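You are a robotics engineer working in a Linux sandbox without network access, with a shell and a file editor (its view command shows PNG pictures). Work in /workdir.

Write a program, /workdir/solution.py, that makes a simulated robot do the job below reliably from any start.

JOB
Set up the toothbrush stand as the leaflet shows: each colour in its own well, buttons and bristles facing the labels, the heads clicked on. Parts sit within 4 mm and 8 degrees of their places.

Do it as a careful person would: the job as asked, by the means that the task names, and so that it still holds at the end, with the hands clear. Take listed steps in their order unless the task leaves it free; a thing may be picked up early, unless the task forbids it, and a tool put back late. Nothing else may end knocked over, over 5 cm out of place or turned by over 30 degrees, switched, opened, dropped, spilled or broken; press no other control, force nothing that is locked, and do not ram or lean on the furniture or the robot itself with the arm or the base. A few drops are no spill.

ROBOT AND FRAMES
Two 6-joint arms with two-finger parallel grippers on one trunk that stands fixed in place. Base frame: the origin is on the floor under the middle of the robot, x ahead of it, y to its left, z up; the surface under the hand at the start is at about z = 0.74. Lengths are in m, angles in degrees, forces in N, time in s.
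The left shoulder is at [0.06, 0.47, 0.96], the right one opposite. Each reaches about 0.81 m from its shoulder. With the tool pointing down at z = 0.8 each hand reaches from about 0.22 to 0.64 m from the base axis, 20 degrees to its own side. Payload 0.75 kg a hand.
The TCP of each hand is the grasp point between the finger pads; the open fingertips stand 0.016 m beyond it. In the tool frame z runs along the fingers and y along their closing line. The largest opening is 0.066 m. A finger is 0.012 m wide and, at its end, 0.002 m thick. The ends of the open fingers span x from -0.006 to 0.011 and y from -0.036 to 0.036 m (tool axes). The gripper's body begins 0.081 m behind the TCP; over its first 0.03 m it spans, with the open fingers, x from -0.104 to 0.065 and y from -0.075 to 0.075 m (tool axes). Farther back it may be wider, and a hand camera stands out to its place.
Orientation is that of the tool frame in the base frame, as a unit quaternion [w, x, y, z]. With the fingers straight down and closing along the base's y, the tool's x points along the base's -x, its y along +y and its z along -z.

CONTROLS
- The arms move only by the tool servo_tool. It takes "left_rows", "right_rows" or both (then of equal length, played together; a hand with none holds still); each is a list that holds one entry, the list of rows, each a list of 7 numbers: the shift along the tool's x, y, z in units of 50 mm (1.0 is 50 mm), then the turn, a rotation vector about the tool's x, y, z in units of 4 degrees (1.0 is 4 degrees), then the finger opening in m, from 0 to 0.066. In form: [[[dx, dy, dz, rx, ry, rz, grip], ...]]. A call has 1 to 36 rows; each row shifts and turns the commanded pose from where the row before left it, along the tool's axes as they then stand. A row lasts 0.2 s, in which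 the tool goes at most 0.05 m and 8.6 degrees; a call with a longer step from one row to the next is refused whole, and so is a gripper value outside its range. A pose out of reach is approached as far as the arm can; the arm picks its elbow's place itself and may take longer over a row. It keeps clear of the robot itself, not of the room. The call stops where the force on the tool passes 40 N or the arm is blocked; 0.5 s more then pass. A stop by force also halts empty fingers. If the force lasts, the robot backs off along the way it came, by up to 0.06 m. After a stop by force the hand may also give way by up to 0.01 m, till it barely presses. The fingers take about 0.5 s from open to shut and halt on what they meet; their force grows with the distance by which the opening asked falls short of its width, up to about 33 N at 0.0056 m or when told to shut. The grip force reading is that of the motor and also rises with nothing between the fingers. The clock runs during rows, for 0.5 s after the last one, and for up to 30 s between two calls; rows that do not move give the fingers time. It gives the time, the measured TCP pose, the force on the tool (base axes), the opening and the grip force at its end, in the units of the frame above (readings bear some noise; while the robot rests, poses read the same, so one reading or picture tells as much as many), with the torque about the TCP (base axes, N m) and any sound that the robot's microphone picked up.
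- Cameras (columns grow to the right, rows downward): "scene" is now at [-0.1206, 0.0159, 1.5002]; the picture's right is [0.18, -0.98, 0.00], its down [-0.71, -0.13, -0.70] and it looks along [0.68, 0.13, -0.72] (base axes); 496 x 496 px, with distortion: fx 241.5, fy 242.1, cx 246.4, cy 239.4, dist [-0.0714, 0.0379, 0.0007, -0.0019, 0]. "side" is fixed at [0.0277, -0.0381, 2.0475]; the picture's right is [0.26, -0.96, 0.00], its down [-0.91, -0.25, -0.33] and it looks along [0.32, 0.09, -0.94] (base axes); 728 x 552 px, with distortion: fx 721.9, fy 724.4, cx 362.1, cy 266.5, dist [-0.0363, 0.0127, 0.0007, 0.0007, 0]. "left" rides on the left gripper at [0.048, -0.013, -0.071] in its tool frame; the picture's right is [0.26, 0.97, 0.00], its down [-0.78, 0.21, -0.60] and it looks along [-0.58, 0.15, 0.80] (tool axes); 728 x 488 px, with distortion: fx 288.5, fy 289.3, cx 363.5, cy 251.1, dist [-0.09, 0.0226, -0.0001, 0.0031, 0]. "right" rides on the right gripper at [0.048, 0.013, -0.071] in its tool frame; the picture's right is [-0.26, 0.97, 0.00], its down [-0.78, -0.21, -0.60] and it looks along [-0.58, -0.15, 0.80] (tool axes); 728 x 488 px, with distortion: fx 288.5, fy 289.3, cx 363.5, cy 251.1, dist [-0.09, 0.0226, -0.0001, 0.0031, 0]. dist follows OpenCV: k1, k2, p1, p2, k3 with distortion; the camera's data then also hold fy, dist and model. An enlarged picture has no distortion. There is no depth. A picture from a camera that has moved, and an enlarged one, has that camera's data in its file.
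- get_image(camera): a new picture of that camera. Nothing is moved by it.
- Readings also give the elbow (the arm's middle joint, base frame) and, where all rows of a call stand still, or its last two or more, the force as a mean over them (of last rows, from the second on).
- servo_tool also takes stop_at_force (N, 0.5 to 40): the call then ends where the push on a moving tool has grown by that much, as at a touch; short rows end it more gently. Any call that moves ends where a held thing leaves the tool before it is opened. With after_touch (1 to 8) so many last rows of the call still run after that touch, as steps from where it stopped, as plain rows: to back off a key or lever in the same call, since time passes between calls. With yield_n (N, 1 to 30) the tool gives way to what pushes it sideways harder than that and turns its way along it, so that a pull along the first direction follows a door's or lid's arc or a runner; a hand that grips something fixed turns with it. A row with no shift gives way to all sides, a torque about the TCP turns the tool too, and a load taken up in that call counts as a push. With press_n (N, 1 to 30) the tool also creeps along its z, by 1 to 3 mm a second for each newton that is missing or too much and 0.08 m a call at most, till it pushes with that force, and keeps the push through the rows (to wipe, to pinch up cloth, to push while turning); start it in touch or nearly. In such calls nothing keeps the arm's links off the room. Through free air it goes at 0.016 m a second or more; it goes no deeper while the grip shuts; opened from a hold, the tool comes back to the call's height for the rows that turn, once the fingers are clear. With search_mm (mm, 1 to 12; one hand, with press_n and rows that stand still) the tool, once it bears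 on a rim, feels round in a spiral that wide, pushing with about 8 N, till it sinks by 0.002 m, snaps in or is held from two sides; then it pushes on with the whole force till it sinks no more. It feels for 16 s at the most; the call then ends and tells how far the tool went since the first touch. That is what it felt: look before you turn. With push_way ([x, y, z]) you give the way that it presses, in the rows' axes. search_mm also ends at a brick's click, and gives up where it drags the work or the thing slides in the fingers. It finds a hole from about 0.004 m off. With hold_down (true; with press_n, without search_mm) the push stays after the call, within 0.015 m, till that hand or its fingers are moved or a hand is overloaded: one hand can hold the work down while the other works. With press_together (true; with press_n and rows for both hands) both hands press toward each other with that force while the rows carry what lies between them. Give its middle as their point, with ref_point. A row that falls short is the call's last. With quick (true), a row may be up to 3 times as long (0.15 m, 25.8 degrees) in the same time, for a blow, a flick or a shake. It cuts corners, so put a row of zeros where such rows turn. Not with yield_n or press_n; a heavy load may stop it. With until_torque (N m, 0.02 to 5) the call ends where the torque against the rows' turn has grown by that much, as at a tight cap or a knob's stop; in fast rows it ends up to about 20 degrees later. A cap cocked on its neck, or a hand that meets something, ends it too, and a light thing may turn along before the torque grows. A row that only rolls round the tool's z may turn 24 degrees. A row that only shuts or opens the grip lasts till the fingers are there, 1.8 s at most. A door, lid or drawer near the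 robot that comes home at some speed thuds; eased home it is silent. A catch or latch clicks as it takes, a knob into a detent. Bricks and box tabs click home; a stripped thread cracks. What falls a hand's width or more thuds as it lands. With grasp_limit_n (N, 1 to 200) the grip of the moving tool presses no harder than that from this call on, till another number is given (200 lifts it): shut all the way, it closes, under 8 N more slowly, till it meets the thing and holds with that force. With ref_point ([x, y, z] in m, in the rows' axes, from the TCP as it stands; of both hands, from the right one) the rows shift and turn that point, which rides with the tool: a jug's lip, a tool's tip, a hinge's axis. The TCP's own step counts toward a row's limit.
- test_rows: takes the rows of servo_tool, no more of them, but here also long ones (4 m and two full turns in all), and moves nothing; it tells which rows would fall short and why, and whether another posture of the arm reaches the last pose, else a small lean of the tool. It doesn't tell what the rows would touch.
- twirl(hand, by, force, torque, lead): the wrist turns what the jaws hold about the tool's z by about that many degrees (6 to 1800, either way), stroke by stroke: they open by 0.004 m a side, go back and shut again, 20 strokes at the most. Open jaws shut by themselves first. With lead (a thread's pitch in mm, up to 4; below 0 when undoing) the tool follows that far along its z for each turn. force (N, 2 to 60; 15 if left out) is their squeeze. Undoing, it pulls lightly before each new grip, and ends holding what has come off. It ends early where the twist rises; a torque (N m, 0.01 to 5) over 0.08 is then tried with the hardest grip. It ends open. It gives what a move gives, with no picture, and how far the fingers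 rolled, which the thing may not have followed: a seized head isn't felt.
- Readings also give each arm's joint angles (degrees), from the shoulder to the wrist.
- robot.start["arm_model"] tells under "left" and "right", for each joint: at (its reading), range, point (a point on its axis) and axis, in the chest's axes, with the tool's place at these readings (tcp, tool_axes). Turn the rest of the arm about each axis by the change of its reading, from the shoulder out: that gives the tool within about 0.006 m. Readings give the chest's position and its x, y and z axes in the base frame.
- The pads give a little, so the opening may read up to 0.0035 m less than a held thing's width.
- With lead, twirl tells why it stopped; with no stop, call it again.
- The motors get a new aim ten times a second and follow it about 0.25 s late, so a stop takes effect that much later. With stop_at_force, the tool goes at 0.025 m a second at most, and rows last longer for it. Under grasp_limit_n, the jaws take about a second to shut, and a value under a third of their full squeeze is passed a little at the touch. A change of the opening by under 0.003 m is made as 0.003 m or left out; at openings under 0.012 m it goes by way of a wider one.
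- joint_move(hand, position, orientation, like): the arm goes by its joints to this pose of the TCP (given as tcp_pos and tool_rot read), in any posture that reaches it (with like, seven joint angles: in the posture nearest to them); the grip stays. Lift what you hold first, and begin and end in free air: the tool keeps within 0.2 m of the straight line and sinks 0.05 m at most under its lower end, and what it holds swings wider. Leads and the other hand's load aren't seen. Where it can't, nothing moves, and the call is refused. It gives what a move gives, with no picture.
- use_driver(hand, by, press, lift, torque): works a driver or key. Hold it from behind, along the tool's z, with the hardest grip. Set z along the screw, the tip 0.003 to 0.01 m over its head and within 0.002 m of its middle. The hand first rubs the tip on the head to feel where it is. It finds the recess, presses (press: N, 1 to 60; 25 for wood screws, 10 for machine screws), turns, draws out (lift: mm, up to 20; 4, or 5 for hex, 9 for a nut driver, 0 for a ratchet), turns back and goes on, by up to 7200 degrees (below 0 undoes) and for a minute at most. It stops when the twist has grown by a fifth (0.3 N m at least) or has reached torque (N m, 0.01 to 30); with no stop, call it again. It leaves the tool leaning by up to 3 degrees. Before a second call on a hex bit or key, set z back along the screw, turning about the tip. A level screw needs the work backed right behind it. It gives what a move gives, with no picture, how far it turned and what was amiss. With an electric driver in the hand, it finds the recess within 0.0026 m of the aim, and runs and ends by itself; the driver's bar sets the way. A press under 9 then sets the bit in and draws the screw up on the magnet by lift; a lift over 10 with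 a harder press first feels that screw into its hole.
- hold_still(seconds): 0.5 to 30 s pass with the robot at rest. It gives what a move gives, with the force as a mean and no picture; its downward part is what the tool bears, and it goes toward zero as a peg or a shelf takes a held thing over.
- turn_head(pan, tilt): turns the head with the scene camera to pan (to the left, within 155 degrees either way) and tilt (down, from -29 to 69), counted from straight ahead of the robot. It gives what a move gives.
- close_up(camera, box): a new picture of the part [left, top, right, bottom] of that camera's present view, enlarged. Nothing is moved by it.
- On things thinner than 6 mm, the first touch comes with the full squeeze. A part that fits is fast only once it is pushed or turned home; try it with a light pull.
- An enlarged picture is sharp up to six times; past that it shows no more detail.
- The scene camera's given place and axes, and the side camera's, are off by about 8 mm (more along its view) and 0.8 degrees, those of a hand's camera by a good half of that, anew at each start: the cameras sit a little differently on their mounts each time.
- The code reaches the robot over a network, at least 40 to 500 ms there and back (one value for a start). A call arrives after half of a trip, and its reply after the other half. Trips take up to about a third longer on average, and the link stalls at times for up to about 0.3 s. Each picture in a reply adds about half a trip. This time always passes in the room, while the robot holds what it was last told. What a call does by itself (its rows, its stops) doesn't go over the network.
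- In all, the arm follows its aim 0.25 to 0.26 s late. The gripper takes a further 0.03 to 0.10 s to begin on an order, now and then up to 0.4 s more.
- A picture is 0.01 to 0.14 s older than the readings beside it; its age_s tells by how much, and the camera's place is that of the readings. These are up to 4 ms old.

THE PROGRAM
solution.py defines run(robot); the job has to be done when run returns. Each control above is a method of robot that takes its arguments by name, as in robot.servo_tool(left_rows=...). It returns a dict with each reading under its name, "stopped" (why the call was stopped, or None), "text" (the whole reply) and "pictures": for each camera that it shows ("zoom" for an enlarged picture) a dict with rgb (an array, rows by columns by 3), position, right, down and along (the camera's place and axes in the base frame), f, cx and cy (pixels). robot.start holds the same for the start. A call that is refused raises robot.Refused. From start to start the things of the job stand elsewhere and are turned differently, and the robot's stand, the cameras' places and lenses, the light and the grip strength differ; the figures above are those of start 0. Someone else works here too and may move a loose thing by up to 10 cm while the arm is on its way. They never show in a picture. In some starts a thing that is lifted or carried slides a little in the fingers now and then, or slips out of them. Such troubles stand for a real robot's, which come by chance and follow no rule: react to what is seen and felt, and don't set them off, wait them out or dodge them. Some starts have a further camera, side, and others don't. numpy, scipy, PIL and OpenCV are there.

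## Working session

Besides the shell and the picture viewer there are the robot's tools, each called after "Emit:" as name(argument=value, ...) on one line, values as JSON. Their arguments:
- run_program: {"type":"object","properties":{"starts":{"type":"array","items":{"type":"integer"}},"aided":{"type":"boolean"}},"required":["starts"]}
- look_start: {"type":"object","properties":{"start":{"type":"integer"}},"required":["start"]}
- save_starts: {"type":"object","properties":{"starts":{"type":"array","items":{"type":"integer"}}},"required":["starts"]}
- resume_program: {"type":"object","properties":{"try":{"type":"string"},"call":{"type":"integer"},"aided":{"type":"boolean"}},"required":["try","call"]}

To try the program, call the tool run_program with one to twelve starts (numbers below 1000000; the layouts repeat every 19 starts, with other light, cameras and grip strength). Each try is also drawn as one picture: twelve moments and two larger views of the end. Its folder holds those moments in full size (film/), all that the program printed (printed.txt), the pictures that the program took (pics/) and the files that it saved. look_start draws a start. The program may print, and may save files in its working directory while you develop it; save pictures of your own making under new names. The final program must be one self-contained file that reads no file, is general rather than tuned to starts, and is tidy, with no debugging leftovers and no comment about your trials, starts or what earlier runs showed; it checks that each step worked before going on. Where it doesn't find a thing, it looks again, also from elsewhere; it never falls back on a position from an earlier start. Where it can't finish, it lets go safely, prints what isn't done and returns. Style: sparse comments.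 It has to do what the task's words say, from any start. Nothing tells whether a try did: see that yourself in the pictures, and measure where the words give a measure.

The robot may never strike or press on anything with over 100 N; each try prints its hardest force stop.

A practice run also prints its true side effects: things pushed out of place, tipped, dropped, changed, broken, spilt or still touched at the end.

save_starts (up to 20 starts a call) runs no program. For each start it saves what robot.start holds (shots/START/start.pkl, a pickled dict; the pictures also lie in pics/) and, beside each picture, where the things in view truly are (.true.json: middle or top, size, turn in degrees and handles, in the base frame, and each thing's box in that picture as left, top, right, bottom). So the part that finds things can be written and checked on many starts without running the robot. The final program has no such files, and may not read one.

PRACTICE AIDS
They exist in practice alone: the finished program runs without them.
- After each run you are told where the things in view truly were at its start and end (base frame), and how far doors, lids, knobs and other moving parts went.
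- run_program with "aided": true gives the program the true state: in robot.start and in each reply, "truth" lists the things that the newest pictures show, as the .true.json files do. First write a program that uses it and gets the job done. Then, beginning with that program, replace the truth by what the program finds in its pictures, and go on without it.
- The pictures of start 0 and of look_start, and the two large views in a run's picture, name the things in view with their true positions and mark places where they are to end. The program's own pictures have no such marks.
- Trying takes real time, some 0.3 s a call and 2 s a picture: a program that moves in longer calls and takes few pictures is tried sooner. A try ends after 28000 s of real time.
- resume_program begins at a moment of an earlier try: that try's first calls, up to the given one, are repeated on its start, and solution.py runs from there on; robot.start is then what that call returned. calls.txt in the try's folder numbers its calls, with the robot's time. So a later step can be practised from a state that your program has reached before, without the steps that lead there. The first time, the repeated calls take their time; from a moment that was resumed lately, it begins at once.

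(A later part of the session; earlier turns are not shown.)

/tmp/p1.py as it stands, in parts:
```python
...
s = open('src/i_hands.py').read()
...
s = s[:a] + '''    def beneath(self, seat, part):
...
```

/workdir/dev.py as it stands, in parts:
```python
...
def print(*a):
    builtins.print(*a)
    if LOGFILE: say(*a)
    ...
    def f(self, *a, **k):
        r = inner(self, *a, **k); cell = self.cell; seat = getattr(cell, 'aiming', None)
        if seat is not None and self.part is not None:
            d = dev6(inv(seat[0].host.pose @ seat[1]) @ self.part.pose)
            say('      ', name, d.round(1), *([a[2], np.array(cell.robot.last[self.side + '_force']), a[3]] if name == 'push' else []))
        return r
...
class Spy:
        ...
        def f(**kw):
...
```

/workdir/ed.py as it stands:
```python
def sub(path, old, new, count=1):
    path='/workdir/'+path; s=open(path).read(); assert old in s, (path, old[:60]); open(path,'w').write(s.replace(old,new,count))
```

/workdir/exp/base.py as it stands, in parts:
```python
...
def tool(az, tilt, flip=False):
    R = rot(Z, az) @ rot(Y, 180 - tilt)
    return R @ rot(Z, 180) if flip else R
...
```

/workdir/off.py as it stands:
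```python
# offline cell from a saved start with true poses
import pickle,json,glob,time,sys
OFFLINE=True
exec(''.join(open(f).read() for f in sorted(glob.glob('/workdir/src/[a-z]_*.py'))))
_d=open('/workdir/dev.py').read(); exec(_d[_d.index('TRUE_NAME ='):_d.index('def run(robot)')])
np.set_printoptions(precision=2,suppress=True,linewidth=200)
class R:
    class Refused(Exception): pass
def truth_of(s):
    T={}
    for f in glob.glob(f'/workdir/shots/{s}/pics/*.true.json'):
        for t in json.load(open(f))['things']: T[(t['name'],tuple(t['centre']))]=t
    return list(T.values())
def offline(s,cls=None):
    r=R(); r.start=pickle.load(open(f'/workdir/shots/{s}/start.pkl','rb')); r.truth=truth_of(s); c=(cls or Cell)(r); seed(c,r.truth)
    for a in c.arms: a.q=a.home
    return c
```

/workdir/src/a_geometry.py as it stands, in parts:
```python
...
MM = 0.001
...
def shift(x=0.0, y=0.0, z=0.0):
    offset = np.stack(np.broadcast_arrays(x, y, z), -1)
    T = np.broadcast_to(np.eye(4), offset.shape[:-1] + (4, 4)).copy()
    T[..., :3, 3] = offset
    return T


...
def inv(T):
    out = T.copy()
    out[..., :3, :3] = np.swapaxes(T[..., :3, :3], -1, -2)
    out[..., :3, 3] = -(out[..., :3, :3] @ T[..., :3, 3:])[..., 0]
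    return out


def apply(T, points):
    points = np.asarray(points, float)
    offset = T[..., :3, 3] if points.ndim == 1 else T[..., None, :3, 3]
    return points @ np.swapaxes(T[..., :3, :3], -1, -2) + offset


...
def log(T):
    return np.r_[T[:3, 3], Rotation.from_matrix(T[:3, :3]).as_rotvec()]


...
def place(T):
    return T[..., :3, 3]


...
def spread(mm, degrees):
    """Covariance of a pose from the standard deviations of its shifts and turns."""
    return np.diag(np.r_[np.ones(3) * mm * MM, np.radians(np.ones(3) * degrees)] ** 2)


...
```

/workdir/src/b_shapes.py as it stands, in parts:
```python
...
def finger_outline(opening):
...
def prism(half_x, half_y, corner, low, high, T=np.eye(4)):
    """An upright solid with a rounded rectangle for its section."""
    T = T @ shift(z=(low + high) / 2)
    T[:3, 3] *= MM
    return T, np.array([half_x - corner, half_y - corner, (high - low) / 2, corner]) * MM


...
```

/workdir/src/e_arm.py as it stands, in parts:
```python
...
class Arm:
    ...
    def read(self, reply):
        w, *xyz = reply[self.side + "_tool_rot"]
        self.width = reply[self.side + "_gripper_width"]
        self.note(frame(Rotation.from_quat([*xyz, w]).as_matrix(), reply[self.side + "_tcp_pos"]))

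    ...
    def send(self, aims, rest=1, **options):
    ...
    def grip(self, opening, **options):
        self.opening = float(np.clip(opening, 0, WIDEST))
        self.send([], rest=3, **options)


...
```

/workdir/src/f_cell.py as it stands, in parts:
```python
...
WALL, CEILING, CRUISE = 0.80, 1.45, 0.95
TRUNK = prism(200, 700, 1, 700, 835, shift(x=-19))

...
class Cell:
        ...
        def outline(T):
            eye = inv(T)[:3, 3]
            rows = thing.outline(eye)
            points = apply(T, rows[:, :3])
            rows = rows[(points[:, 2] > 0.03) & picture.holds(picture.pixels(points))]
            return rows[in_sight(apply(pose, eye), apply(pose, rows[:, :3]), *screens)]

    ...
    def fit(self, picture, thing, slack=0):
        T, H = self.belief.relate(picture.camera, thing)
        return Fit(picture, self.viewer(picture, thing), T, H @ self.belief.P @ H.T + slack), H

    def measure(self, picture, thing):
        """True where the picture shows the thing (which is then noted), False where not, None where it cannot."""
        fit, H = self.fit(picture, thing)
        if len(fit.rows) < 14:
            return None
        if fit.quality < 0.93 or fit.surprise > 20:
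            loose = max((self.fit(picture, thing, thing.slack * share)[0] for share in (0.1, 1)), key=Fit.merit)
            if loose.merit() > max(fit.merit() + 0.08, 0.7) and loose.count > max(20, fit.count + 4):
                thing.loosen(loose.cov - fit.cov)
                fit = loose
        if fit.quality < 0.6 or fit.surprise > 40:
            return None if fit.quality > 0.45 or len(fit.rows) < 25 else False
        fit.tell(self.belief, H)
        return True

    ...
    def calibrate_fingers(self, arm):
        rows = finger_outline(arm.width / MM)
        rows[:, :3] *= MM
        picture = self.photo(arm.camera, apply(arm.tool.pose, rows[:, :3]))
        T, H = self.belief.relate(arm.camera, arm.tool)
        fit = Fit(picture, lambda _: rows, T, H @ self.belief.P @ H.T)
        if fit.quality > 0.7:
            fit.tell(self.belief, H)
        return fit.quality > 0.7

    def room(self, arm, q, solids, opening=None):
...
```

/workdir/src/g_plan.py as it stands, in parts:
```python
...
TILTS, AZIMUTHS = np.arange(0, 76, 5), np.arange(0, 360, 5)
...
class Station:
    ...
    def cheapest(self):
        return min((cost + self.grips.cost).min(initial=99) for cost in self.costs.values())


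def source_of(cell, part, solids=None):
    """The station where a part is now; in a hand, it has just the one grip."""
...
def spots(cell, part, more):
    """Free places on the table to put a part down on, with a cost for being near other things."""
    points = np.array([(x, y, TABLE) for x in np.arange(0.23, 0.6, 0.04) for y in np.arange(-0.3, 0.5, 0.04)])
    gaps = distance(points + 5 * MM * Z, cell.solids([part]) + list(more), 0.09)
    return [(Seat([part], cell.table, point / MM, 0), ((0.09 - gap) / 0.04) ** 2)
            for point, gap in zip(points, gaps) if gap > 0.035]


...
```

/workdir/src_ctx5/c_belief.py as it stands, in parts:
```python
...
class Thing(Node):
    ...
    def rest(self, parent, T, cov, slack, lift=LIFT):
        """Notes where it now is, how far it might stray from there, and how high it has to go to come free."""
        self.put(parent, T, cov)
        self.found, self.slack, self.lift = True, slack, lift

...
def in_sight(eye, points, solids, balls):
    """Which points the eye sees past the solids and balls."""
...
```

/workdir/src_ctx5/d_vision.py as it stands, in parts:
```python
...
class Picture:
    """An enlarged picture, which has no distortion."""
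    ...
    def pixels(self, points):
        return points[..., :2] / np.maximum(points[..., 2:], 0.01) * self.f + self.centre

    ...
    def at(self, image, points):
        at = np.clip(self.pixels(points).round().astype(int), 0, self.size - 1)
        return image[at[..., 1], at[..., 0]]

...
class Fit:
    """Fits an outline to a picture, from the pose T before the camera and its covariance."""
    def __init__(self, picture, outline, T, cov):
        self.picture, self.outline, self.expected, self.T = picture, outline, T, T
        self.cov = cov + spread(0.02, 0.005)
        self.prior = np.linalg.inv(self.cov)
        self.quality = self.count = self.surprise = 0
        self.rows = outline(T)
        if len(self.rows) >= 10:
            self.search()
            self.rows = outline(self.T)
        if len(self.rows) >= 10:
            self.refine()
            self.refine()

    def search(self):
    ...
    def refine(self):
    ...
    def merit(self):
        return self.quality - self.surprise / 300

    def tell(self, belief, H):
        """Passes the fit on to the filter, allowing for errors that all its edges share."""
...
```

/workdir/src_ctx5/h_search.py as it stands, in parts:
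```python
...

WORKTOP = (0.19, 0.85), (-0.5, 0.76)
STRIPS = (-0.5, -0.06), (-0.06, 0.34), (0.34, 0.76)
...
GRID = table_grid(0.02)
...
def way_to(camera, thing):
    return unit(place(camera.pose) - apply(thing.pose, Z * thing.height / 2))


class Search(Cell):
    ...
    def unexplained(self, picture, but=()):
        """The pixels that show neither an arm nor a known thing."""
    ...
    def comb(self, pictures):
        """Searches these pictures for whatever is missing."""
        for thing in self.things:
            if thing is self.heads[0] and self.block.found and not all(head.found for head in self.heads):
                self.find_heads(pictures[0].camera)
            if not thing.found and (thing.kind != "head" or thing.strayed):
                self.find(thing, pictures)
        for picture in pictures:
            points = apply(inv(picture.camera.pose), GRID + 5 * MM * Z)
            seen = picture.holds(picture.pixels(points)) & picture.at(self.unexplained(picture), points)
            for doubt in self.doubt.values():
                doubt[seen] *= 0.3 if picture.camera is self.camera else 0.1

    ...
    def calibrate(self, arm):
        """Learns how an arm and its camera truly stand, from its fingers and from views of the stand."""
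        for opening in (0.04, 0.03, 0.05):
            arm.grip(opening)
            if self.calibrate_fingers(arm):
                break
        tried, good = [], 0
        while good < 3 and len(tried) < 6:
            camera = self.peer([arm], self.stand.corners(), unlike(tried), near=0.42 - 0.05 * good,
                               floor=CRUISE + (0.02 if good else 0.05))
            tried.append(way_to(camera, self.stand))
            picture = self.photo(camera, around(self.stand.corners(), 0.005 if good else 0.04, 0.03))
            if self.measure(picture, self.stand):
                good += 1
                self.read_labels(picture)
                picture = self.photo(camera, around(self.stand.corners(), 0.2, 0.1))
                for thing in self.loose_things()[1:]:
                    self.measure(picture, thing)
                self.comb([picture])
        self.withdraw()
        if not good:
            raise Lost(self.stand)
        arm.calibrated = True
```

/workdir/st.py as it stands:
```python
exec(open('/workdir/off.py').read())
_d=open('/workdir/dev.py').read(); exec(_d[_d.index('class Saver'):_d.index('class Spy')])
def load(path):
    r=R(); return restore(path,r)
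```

```bash
cd /workdir && cat >> st.py <<'EOF'
def picture_files(run):
    return sorted((f[:-4] for f in glob.glob(f'/workdir/runs/{run}/pics/*_zoom.png')), key=lambda f: int(f.split('/')[-1].split('_')[0]))
def picture_calls(run):
    return [int(l.split()[0]) for l in open(f'/workdir/runs/{run}/calls.txt') if 'close_up' in l]
def picture_data(f):
    d=json.load(open(f+'.json')); d['rgb']=cv2.imread(f+'.png')[...,::-1]; return d
EOF
cat > fg.py <<'EOF'
exec(open('st.py').read())
ims=[]
for run in sys.argv[1:]:
    T=pickle.load(open(f'runs/{run}/trace.pkl','rb')); sts=sorted(glob.glob(f'runs/{run}/state*.pkl')); c0=load(sts[0]); c=load(sts[-1]); F=dict(zip(picture_calls(run),picture_files(run)))
    for e in T:
        if e['by'][1:3]==['grip','calibrate']:
            k=e['side']=='right'; arm=c.arms[k]; p=Picture(arm.camera,picture_data(F[e['n']+1]))
            rows=finger_outline(e['width']/MM); rows[:,:3]*=MM
            V=inv(arm.camera.T); fit=Fit(p,lambda _:rows,V,spread(2,.02))
            print(run,e['side'],'w',e['width'],'q %.2f'%fit.quality,'fingers vs final',log(inv(V)@fit.T)[:3]*1e3,'tool0',log(c0.arms[k].tool.T)[:3]*1e3,'tool',log(arm.tool.T)[:3]*1e3,'cam0',(place(c0.arms[k].camera.T)-place(arm.lens))*1e3,'cam',(place(arm.camera.T)-place(arm.lens))*1e3, 'rot',np.degrees(log(inv(arm.lens)@arm.camera.T)[3:]))
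            im=np.clip((p.image/255)**.6*255,0,255).astype(np.uint8)
            for u,m in zip(p.pixels(apply(fit.T,rows[:,:3])),fit.miss): cv2.circle(im,tuple(int(v*8) for v in u),9,(0,255,0) if abs(m)<1.2 else (255,0,0),-1,cv2.LINE_AA,3)
            ims.append(cv2.resize(im[...,::-1],(728,488)))
cv2.imwrite('/tmp/m.jpg',np.vstack([np.hstack(ims[:2]),np.hstack(ims[2:4])]))
EOF
python3 fg.py 026_start2 026_start3 026_start8 026_start16
```

```text
026_start2 left w 0.0399 q 0.77 fingers vs final [-0.8   0.52  3.12] tool0 [ 0.35 -0.19 -0.35] tool [ 1.13 -0.61 -2.  ] cam0 [ 1.7  -2.47 -5.92] cam [ 2.95 -3.03 -7.7 ] rot [ 0.01 -0.89  0.3 ]
026_start2 right w 0.0399 q 0.99 fingers vs final [0.01 0.1  0.05] tool0 [-0.1   0.19  0.  ] tool [0.22 0.09 0.07] cam0 [-0.85 -3.34  3.7 ] cam [-0.76 -3.34  3.7 ] rot [-0.39 -0.35  0.09]
026_start3 left w 0.0399 q 0.97 fingers vs final [ 0.05 -0.16 -0.13] tool0 [ 0.4  -0.24  0.02] tool [ 0.28  0.33 -0.26] cam0 [-8.69  1.56  2.79] cam [-8.7   1.74  2.64] rot [ 0.09  0.52 -0.3 ]
026_start3 right w 0.0399 q 0.97 fingers vs final [ 0.12  0.04 -0.17] tool0 [-0.07  0.53  0.09] tool [ 0.19  0.91 -0.12] cam0 [ 1.19 -0.09 -1.51] cam [ 1.31 -0.   -1.71] rot [ 0.3  -0.25 -0.33]
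026_start8 left w 0.04 q 0.98 fingers vs final [-0.03 -0.09  0.1 ] tool0 [-0.07  0.18  0.15] tool [ 0.43 -0.25  0.42] cam0 [1.77 2.8  6.46] cam [2.01 2.8  6.52] rot [-0.03  0.44  0.07]
026_start8 right w 0.04 q 0.98 fingers vs final [-0.    0.06  0.04] tool0 [-0.47 -0.27  0.24] tool [-0.17 -0.29  0.44] cam0 [0.5  0.76 4.81] cam [0.61 0.79 4.5 ] rot [-0.2   0.05  0.46]
026_start16 left w 0.0402 q 0.98 fingers vs final [-0.1   0.01  0.24] tool0 [ 0.19 -0.    0.02] tool [ 0.49 -0.06  0.07] cam0 [ 7.   -2.92 -4.83] cam [ 6.95 -2.83 -4.62] rot [-0.03  0.21  0.03]
026_start16 right w 0.0402 q 0.98 fingers vs final [ 0.1   0.06 -0.23] tool0 [-0.56 -0.05  0.1 ] tool [-0.37 -0.14  0.42] cam0 [-3.49 -1.82  1.85] cam [-3.32 -1.72  1.39] rot [-0.22 -0.06  0.22]
```

View /tmp/m.jpg

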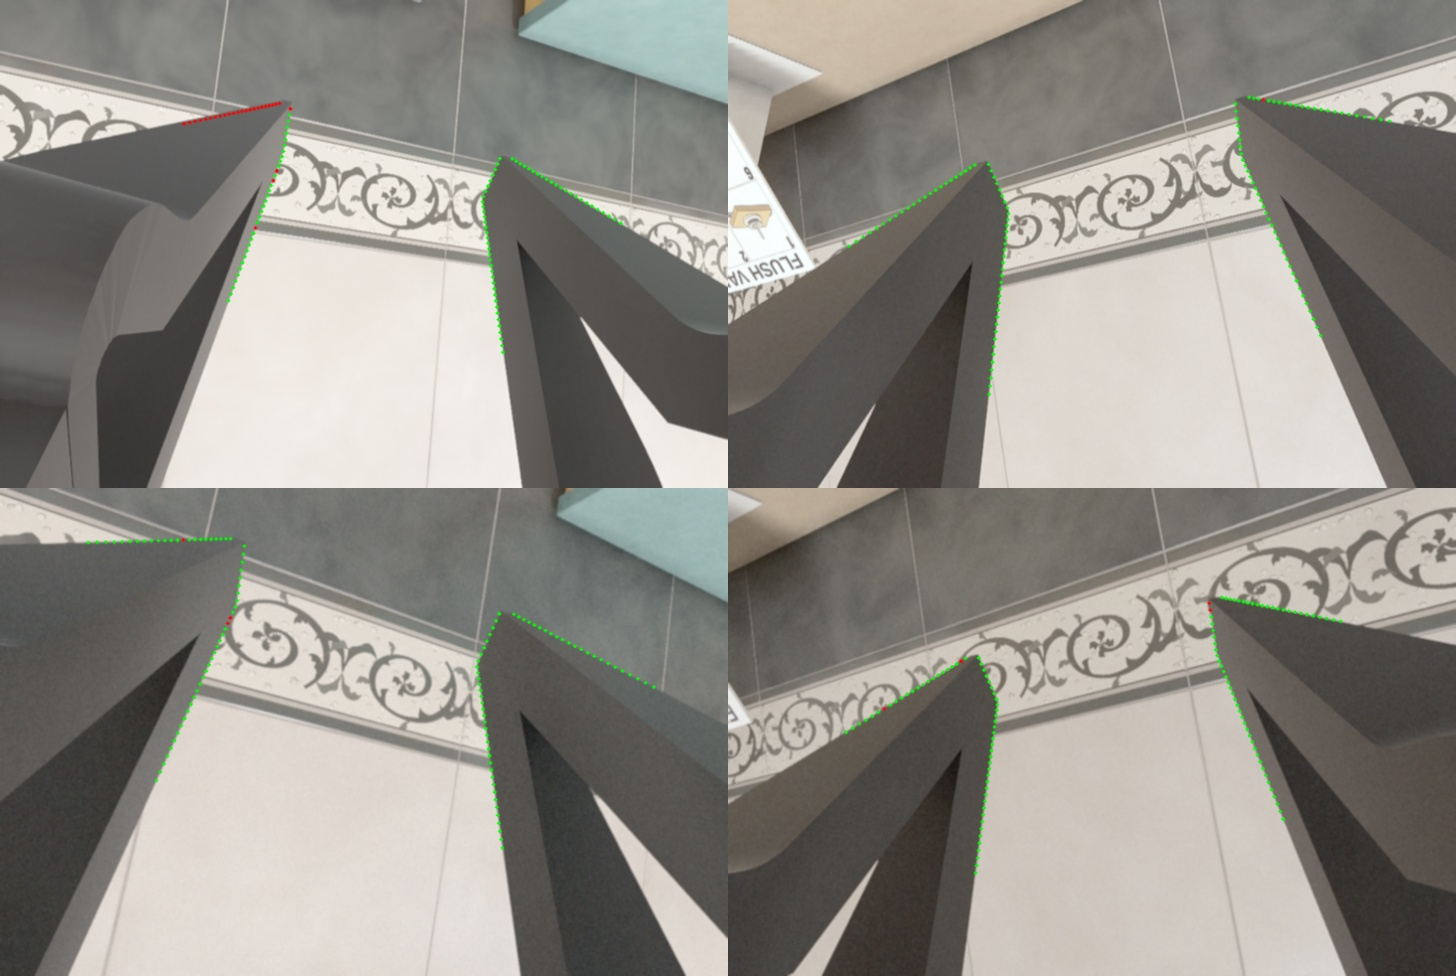

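```bash
cd /workdir && grep -hE "LOOSE|UNSURE|NO " runs/026_start{2,8,16}/log.txt | sed 's/^ *m //' | cut -c1-90 | awk '{$1="";print}' | sort -k2,3 | head -90
```

```text
 left blue handle: q0.93 s3 n45 LOOSE1 d0.6 true[ 1.4 -2.2 -0. -0.3]
 left blue handle: q0.93 s5 n133 LOOSE1 d0.5 true[-0.9 1.4 0.4 0.6]
 right blue handle: q0.97 s3 n120 LOOSE2 d3.4 true[-4.2 0.5 1.4 -0.7]
 right blue handle: q0.98 s3 n55 LOOSE1 d0.0 true[-0.8 1.4 0.6 3.5]
 left blue ring: q1.00 s0 n38 LOOSE1 d0.6 true[-2.8 2.6 0. -0. ]
 right blue ring: q0.95 s3 n37 LOOSE2 d1.8 true[-0.4 -1.9 -1.3 -0. ]
 right blue ring: q0.95 s4 n37 LOOSE2 d1.5 true[-0.9 3.6 -0.2 0. ]
 left green handle: q0.89 s1 n133 LOOSE2 d3.2 true[-0.4 1.6 0.3 2.8]
 left green handle: q0.93 s4 n30 LOOSE2 d3.0 true[ 1.5 -3. 3.2 3.1]
 right green handle: UNSURE q0.59 s4 n88 d0.0 true[ 2.9 0.7 0. 47.2]
 right green handle: q0.90 s0 n123 LOOSE1 d2.3 true[ 1.2 -3.1 0.6 1.9]
 right green handle: q0.96 s2 n56 LOOSE2 d0.7 true[ 0.8 -2.1 0.1 15.5]
 right green ring: UNSURE q0.52 s0 n42 d0.0 true[ 1.9 2.3 -0. -0. ]
 right green ring: UNSURE q0.52 s1 n23 d0.0 true[-0.1 0.9 0.6 -0. ]
 right green ring: q0.74 s2 n42 LOOSE2 d4.8 true[ 2.8 0.4 0. -0. ]
 right green ring: q0.92 s2 n36 LOOSE2 d0.4 true[ 0.3 2.7 0.1 -0. ]
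 right green ring: q0.95 s2 n39 LOOSE2 d1.5 true[ 1.2 -0.5 -0.4 -0. ]
 left head: q0.78 s5 n80 LOOSE1 d2.5 true[-2.5 2.1 0.8 -1. ]
 left head: q0.82 s3 n80 LOOSE2 d1.2 true[0.5 1.6 0.2 1. ]
 left head: q0.93 s3 n103 LOOSE2 d3.1 true[ 0.2 0.7 -1. -1.3]
 right hood: q0.73 s1 n52 LOOSE2 d4.2 true[-4. 3.2 0. 0. ]
 right hood: q0.73 s1 n84 LOOSE2 d0.5 true[ 0.2 -1.3 -0. -0. ]
 right hood: q0.78 s3 n78 LOOSE1 d0.8 true[ 2.3 -2.8 -0.1 0. ]
 right hood: q0.78 s5 n78 LOOSE1 d1.5 true[-0.9 2.6 1.3 0. ]
 right hood: q0.79 s3 n84 LOOSE1 d2.9 true[ 3.8 -1.3 -0. 0. ]
 right hood: q0.80 s4 n82 LOOSE2 d3.7 true[ 2.2 1.4 -0. -0. ]
 right hood: q0.81 s1 n67 LOOSE1 d2.1 true[-2.2 2.1 1.3 0. ]
 right hood: q0.81 s4 n67 LOOSE1 d0.7 true[ 0.9 2. -0. 0. ]
 right hood: q0.83 s1 n84 LOOSE2 d1.5 true[-0.5 2.9 -0. 0. ]
 left hood: q0.84 s0 n82 LOOSE2 d3.8 true[-1.8 3.6 0.6 -0. ]
 right hood: q0.85 s2 n71 LOOSE1 d1.4 true[-2.2 2.7 1.1 0. ]
 right hood: q0.86 s1 n84 LOOSE2 d2.7 true[ 2.7 -0.7 -0. -0. ]
 right hood: q0.86 s8 n84 LOOSE2 d1.1 true[-0.9 2.6 -0. 0. ]
 left hood: q0.87 s1 n84 LOOSE1 d1.0 true[ 4.7 3.6 0. -0. ]
 left hood: q0.87 s1 n84 LOOSE2 d1.0 true[ 9.4 1.4 -0. 0. ]
 left hood: q0.87 s3 n76 LOOSE2 d1.1 true[-0.1 1.6 -0. 0. ]
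 left hood: q0.87 s5 n84 LOOSE1 d0.0 true[ 3.7 -0.4 0. -0. ]
 left hood: q0.88 s1 n84 LOOSE2 d1.2 true[-1.5 3.6 -0. -0. ]
 right hood: q0.90 s0 n84 LOOSE2 d2.9 true[ 2.1 0.8 -0. -0. ]
 right hood: q0.91 s1 n82 LOOSE1 d1.4 true[-0.4 0.4 0.6 -0. ]
 left hood: q0.92 s4 n79 LOOSE2 d1.5 true[-0.9 1.5 0.6 0. ]
 right hood: q0.92 s1 n84 LOOSE2 d2.0 true[-0.6 -3.6 1.4 -0. ]
 right hood: q0.94 s4 n84 LOOSE1 d0.7 true[-1.2 1.6 0.8 0. ]
 left hood: q0.96 s1 n84 LOOSE2 d1.4 true[-0.7 2.1 0.7 0. ]
 left hood: q0.96 s2 n84 LOOSE1 d0.8 true[-0.4 0.8 0.3 -0. ]
 left hood: q0.97 s3 n69 LOOSE2 d1.7 true[ 0.5 -2.3 1.3 -0. ]
 left pink handle: q0.83 s17 n142 LOOSE2 d2.6 true[-1.5 2.7 3. 4.1]
 left pink handle: q0.88 s2 n48 LOOSE1 d0.1 true[ 1.1 -2.4 0.6 0.7]
 right pink handle: q0.84 s3 n55 LOOSE1 d2.8 true[ 1.4 -2.8 2.8 2. ]
 left pink ring: q0.89 s2 n36 LOOSE2 d3.0 true[-0. 1.3 -0.7 0. ]
 left pink ring: q0.97 s3 n38 LOOSE1 d2.3 true[-0.8 1. 2.1 0. ]
 right pink ring: UNSURE q0.86 s46 n37 d0.0 true[-1.1 1. 0.3 0. ]
 left timer: UNSURE q0.95 s51 n82 d0.0 true[ 0.6 3.1 -0.7 -0. ]
 left timer: UNSURE q0.96 s45 n104 d0.0 true[ 1. 2.6 -1.5 -0. ]
 left timer: q0.76 s3 n100 LOOSE2 d7.1 true[-2.3 -3.3 5.1 -0. ]
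 right timer: q0.78 s2 n83 LOOSE1 d4.9 true[-0.9 -0.7 0.1 0. ]
 right timer: q0.87 s3 n112 LOOSE2 d4.3 true[-1.7 -0.4 0.7 -0. ]
```

```bash
cd /workdir && cat > /tmp/p2.py <<'EOF'
from ed import sub
# fit: fresh silhouettes for the last refinement
sub('src/d_vision.py', '''        self.rows = outline(T)
        if len(self.rows) >= 10:
            self.search()
            self.rows = outline(self.T)
        if len(self.rows) >= 10:
            self.refine()
            self.refine()
''', '''        for step in (self.search, self.refine, self.refine):
            self.rows = outline(self.T)
            if len(self.rows) < 10:
                self.quality = 0
                break
            step()
''')
sub('src/d_vision.py', 'self.picture, self.outline, self.expected, self.T = picture, outline, T, T', 'self.picture, self.expected, self.T = picture, T, T')
sub('src/f_cell.py', '''        if fit.quality < 0.93 or fit.surprise > 20:
            loose = max((self.fit(picture, thing, thing.slack * share)[0] for share in (0.1, 1)), key=Fit.merit)
            if loose.merit() > max(fit.merit() + 0.08, 0.7) and loose.count > max(20, fit.count + 4):
''', '''        if fit.merit() < 0.9:
            fit = max(fit, self.fit(picture, thing)[0], key=Fit.merit)
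        if fit.merit() < 0.83:
            loose = max((self.fit(picture, thing, thing.slack * share)[0] for share in (0.1, 1)), key=Fit.merit)
            if loose.merit() > max(fit.merit() + 0.15, 0.7) and loose.count > 20:
''')
sub('src/f_cell.py', '''        fit = Fit(picture, lambda _: rows, T, H @ self.belief.P @ H.T)
        if fit.quality > 0.7:
            fit.tell(self.belief, H)
        return fit.quality > 0.7
''', '''        fit = max((Fit(picture, lambda _: rows, T, H @ self.belief.P @ H.T) for _ in range(6)), key=Fit.merit)
        if fit.quality > 0.9:
            fit.tell(self.belief, H)
        return fit.quality > 0.9
''')
sub('src/h_search.py', '''        for opening in (0.04, 0.03, 0.05):
            arm.grip(opening)
            if self.calibrate_fingers(arm):
                break
        tried, good = [], 0
        while good < 3 and len(tried) < 6:
            camera =''', '''        tried, good, fingers = [], 0, 0
        while (good < 3 or not fingers) and len(tried) < 7:
            arm.opening = 0.04 + 0.012 * (len(tried) % 2)
            camera =''')
sub('src/h_search.py', '''            tried.append(way_to(camera, self.stand))
''', '''            tried.append(way_to(camera, self.stand))
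            fingers += fingers < 2 and self.calibrate_fingers(arm)
''')
# trunk, table
sub('src/f_cell.py', 'TRUNK = prism(200, 700, 1, 700, 835, shift(x=-19))', 'TRUNK = prism(200, 700, 1, 773, 834, shift(x=-19.5))')
sub('src/g_plan.py', 'np.arange(0.23, 0.6, 0.04)', 'np.arange(0.285, 0.6, 0.04)')
sub('src/h_search.py', 'WORKTOP = (0.19, 0.85), (-0.5, 0.76)', 'WORKTOP = (0.15, 0.85), (-0.5, 0.76)')
sub('src/h_search.py', '''picture.at(self.unexplained(picture), points)
''', '''picture.at(self.unexplained(picture), points)
            seen &= in_sight(place(picture.camera.pose), GRID + 5 * MM * Z, [TRUNK], np.empty((0, 4)))
''')
sub('src/e_arm.py', '''        self.send([], rest=3, **options)
''', '''        if not self.send([], rest=3, **options):
            self.send([], rest=3, **options)
''')
EOF
python3 /tmp/p2.py && cat > /tmp/u.py <<'EOF'
exec(open('/workdir/st.py').read())
c=load('/workdir/runs/026_start3/state1030.pkl' if 0 else sorted(glob.glob('/workdir/runs/026_start3/state*.pkl'))[-4])
r=c.rings[1]
for x,y in [(.176,.273),(.19,.273),(.2,.273),(.21,.273),(.22,.273),(.176,.0),(.19,0),(.2,0),(.21,0),(.19,.45),(.21,.45)]:
    r.rest(c.table,shift(x,y,.74),0,0)
    out=[]
    for lift in (.025,0.0):
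        r.lift=lift; s=source_of(c,r); arm=min(c.arms,key=lambda a:s.costs[a].min()); k=np.unravel_index(s.costs[arm].argmin(),s.costs[arm].shape)
        out.append((round(s.cheapest(),1),arm.side,int(TILTS[k[0]]),int(AZIMUTHS[k[1]])))
    print(x,y,out)
EOF
python3 /tmp/u.py
```

```text
0.176 0.273 [(np.float64(99.0), 'left', 0, 0), (np.float64(99.0), 'left', 0, 0)]
0.19 0.273 [(np.float64(99.0), 'left', 0, 0), (np.float64(3.9), 'left', 45, 180)]
0.2 0.273 [(np.float64(1.4), 'left', 25, 180), (np.float64(1.2), 'left', 25, 180)]
0.21 0.273 [(np.float64(0.2), 'left', 15, 180), (np.float64(0.3), 'left', 15, 180)]
0.22 0.273 [(np.float64(0.1), 'left', 10, 180), (np.float64(0.1), 'left', 10, 180)]
0.176 0.0 [(np.float64(99.0), 'left', 0, 0), (np.float64(99.0), 'left', 0, 0)]
0.19 0 [(np.float64(99.0), 'left', 0, 0), (np.float64(2.9), 'left', 35, 180)]
0.2 0 [(np.float64(0.8), 'left', 25, 180), (np.float64(0.4), 'left', 30, 180)]
0.21 0 [(np.float64(0.1), 'left', 20, 175), (np.float64(0.1), 'left', 20, 175)]
0.19 0.45 [(np.float64(99.0), 'left', 0, 0), (np.float64(99.0), 'left', 0, 0)]
0.21 0.45 [(np.float64(99.0), 'left', 0, 0), (np.float64(99.0), 'left', 0, 0)]
```

```bash
cd /workdir && ls && wc -l src/*.py && cat build.sh
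```

```text
__pycache__
build.sh
c1.py
c2.py
c3.py
cal.pkl
crop.py
d1.py
d2.py
d3.py
d4.py
dev.py
dry.py
ed.py
exp
fg.py
fing.pkl
fitsio.py
g1.py
k1.py
k2.py
k3.py
k4.py
k5.py
k6.py
m1.py
m2.py
m2b.py
m3.py
m4.py
m5.py
m6.py
mont.py
off.py
pics
plot.py
rect.py
runs
shots
sl.py
solution.py
src
src_ctx4
src_ctx5
st.py
start0
summ.py
t1.py
t10.py
t11.py
t2.py
t3.py
t4.py
t5.py
t6.py
t7.py
t8.py
t9.py
tune.py
  190 src/a_geometry.py
  196 src/b_shapes.py
  157 src/c_belief.py
  172 src/d_vision.py
  210 src/e_arm.py
  236 src/f_cell.py
  156 src/g_plan.py
  303 src/h_search.py
  172 src/i_hands.py
  159 src/j_job.py
 1951 total
#!/bin/sh
cd /workdir && cat src/[a-z]_*.py "$@" > solution.py && python3 -m py_compile solution.py && wc -l solution.py
```

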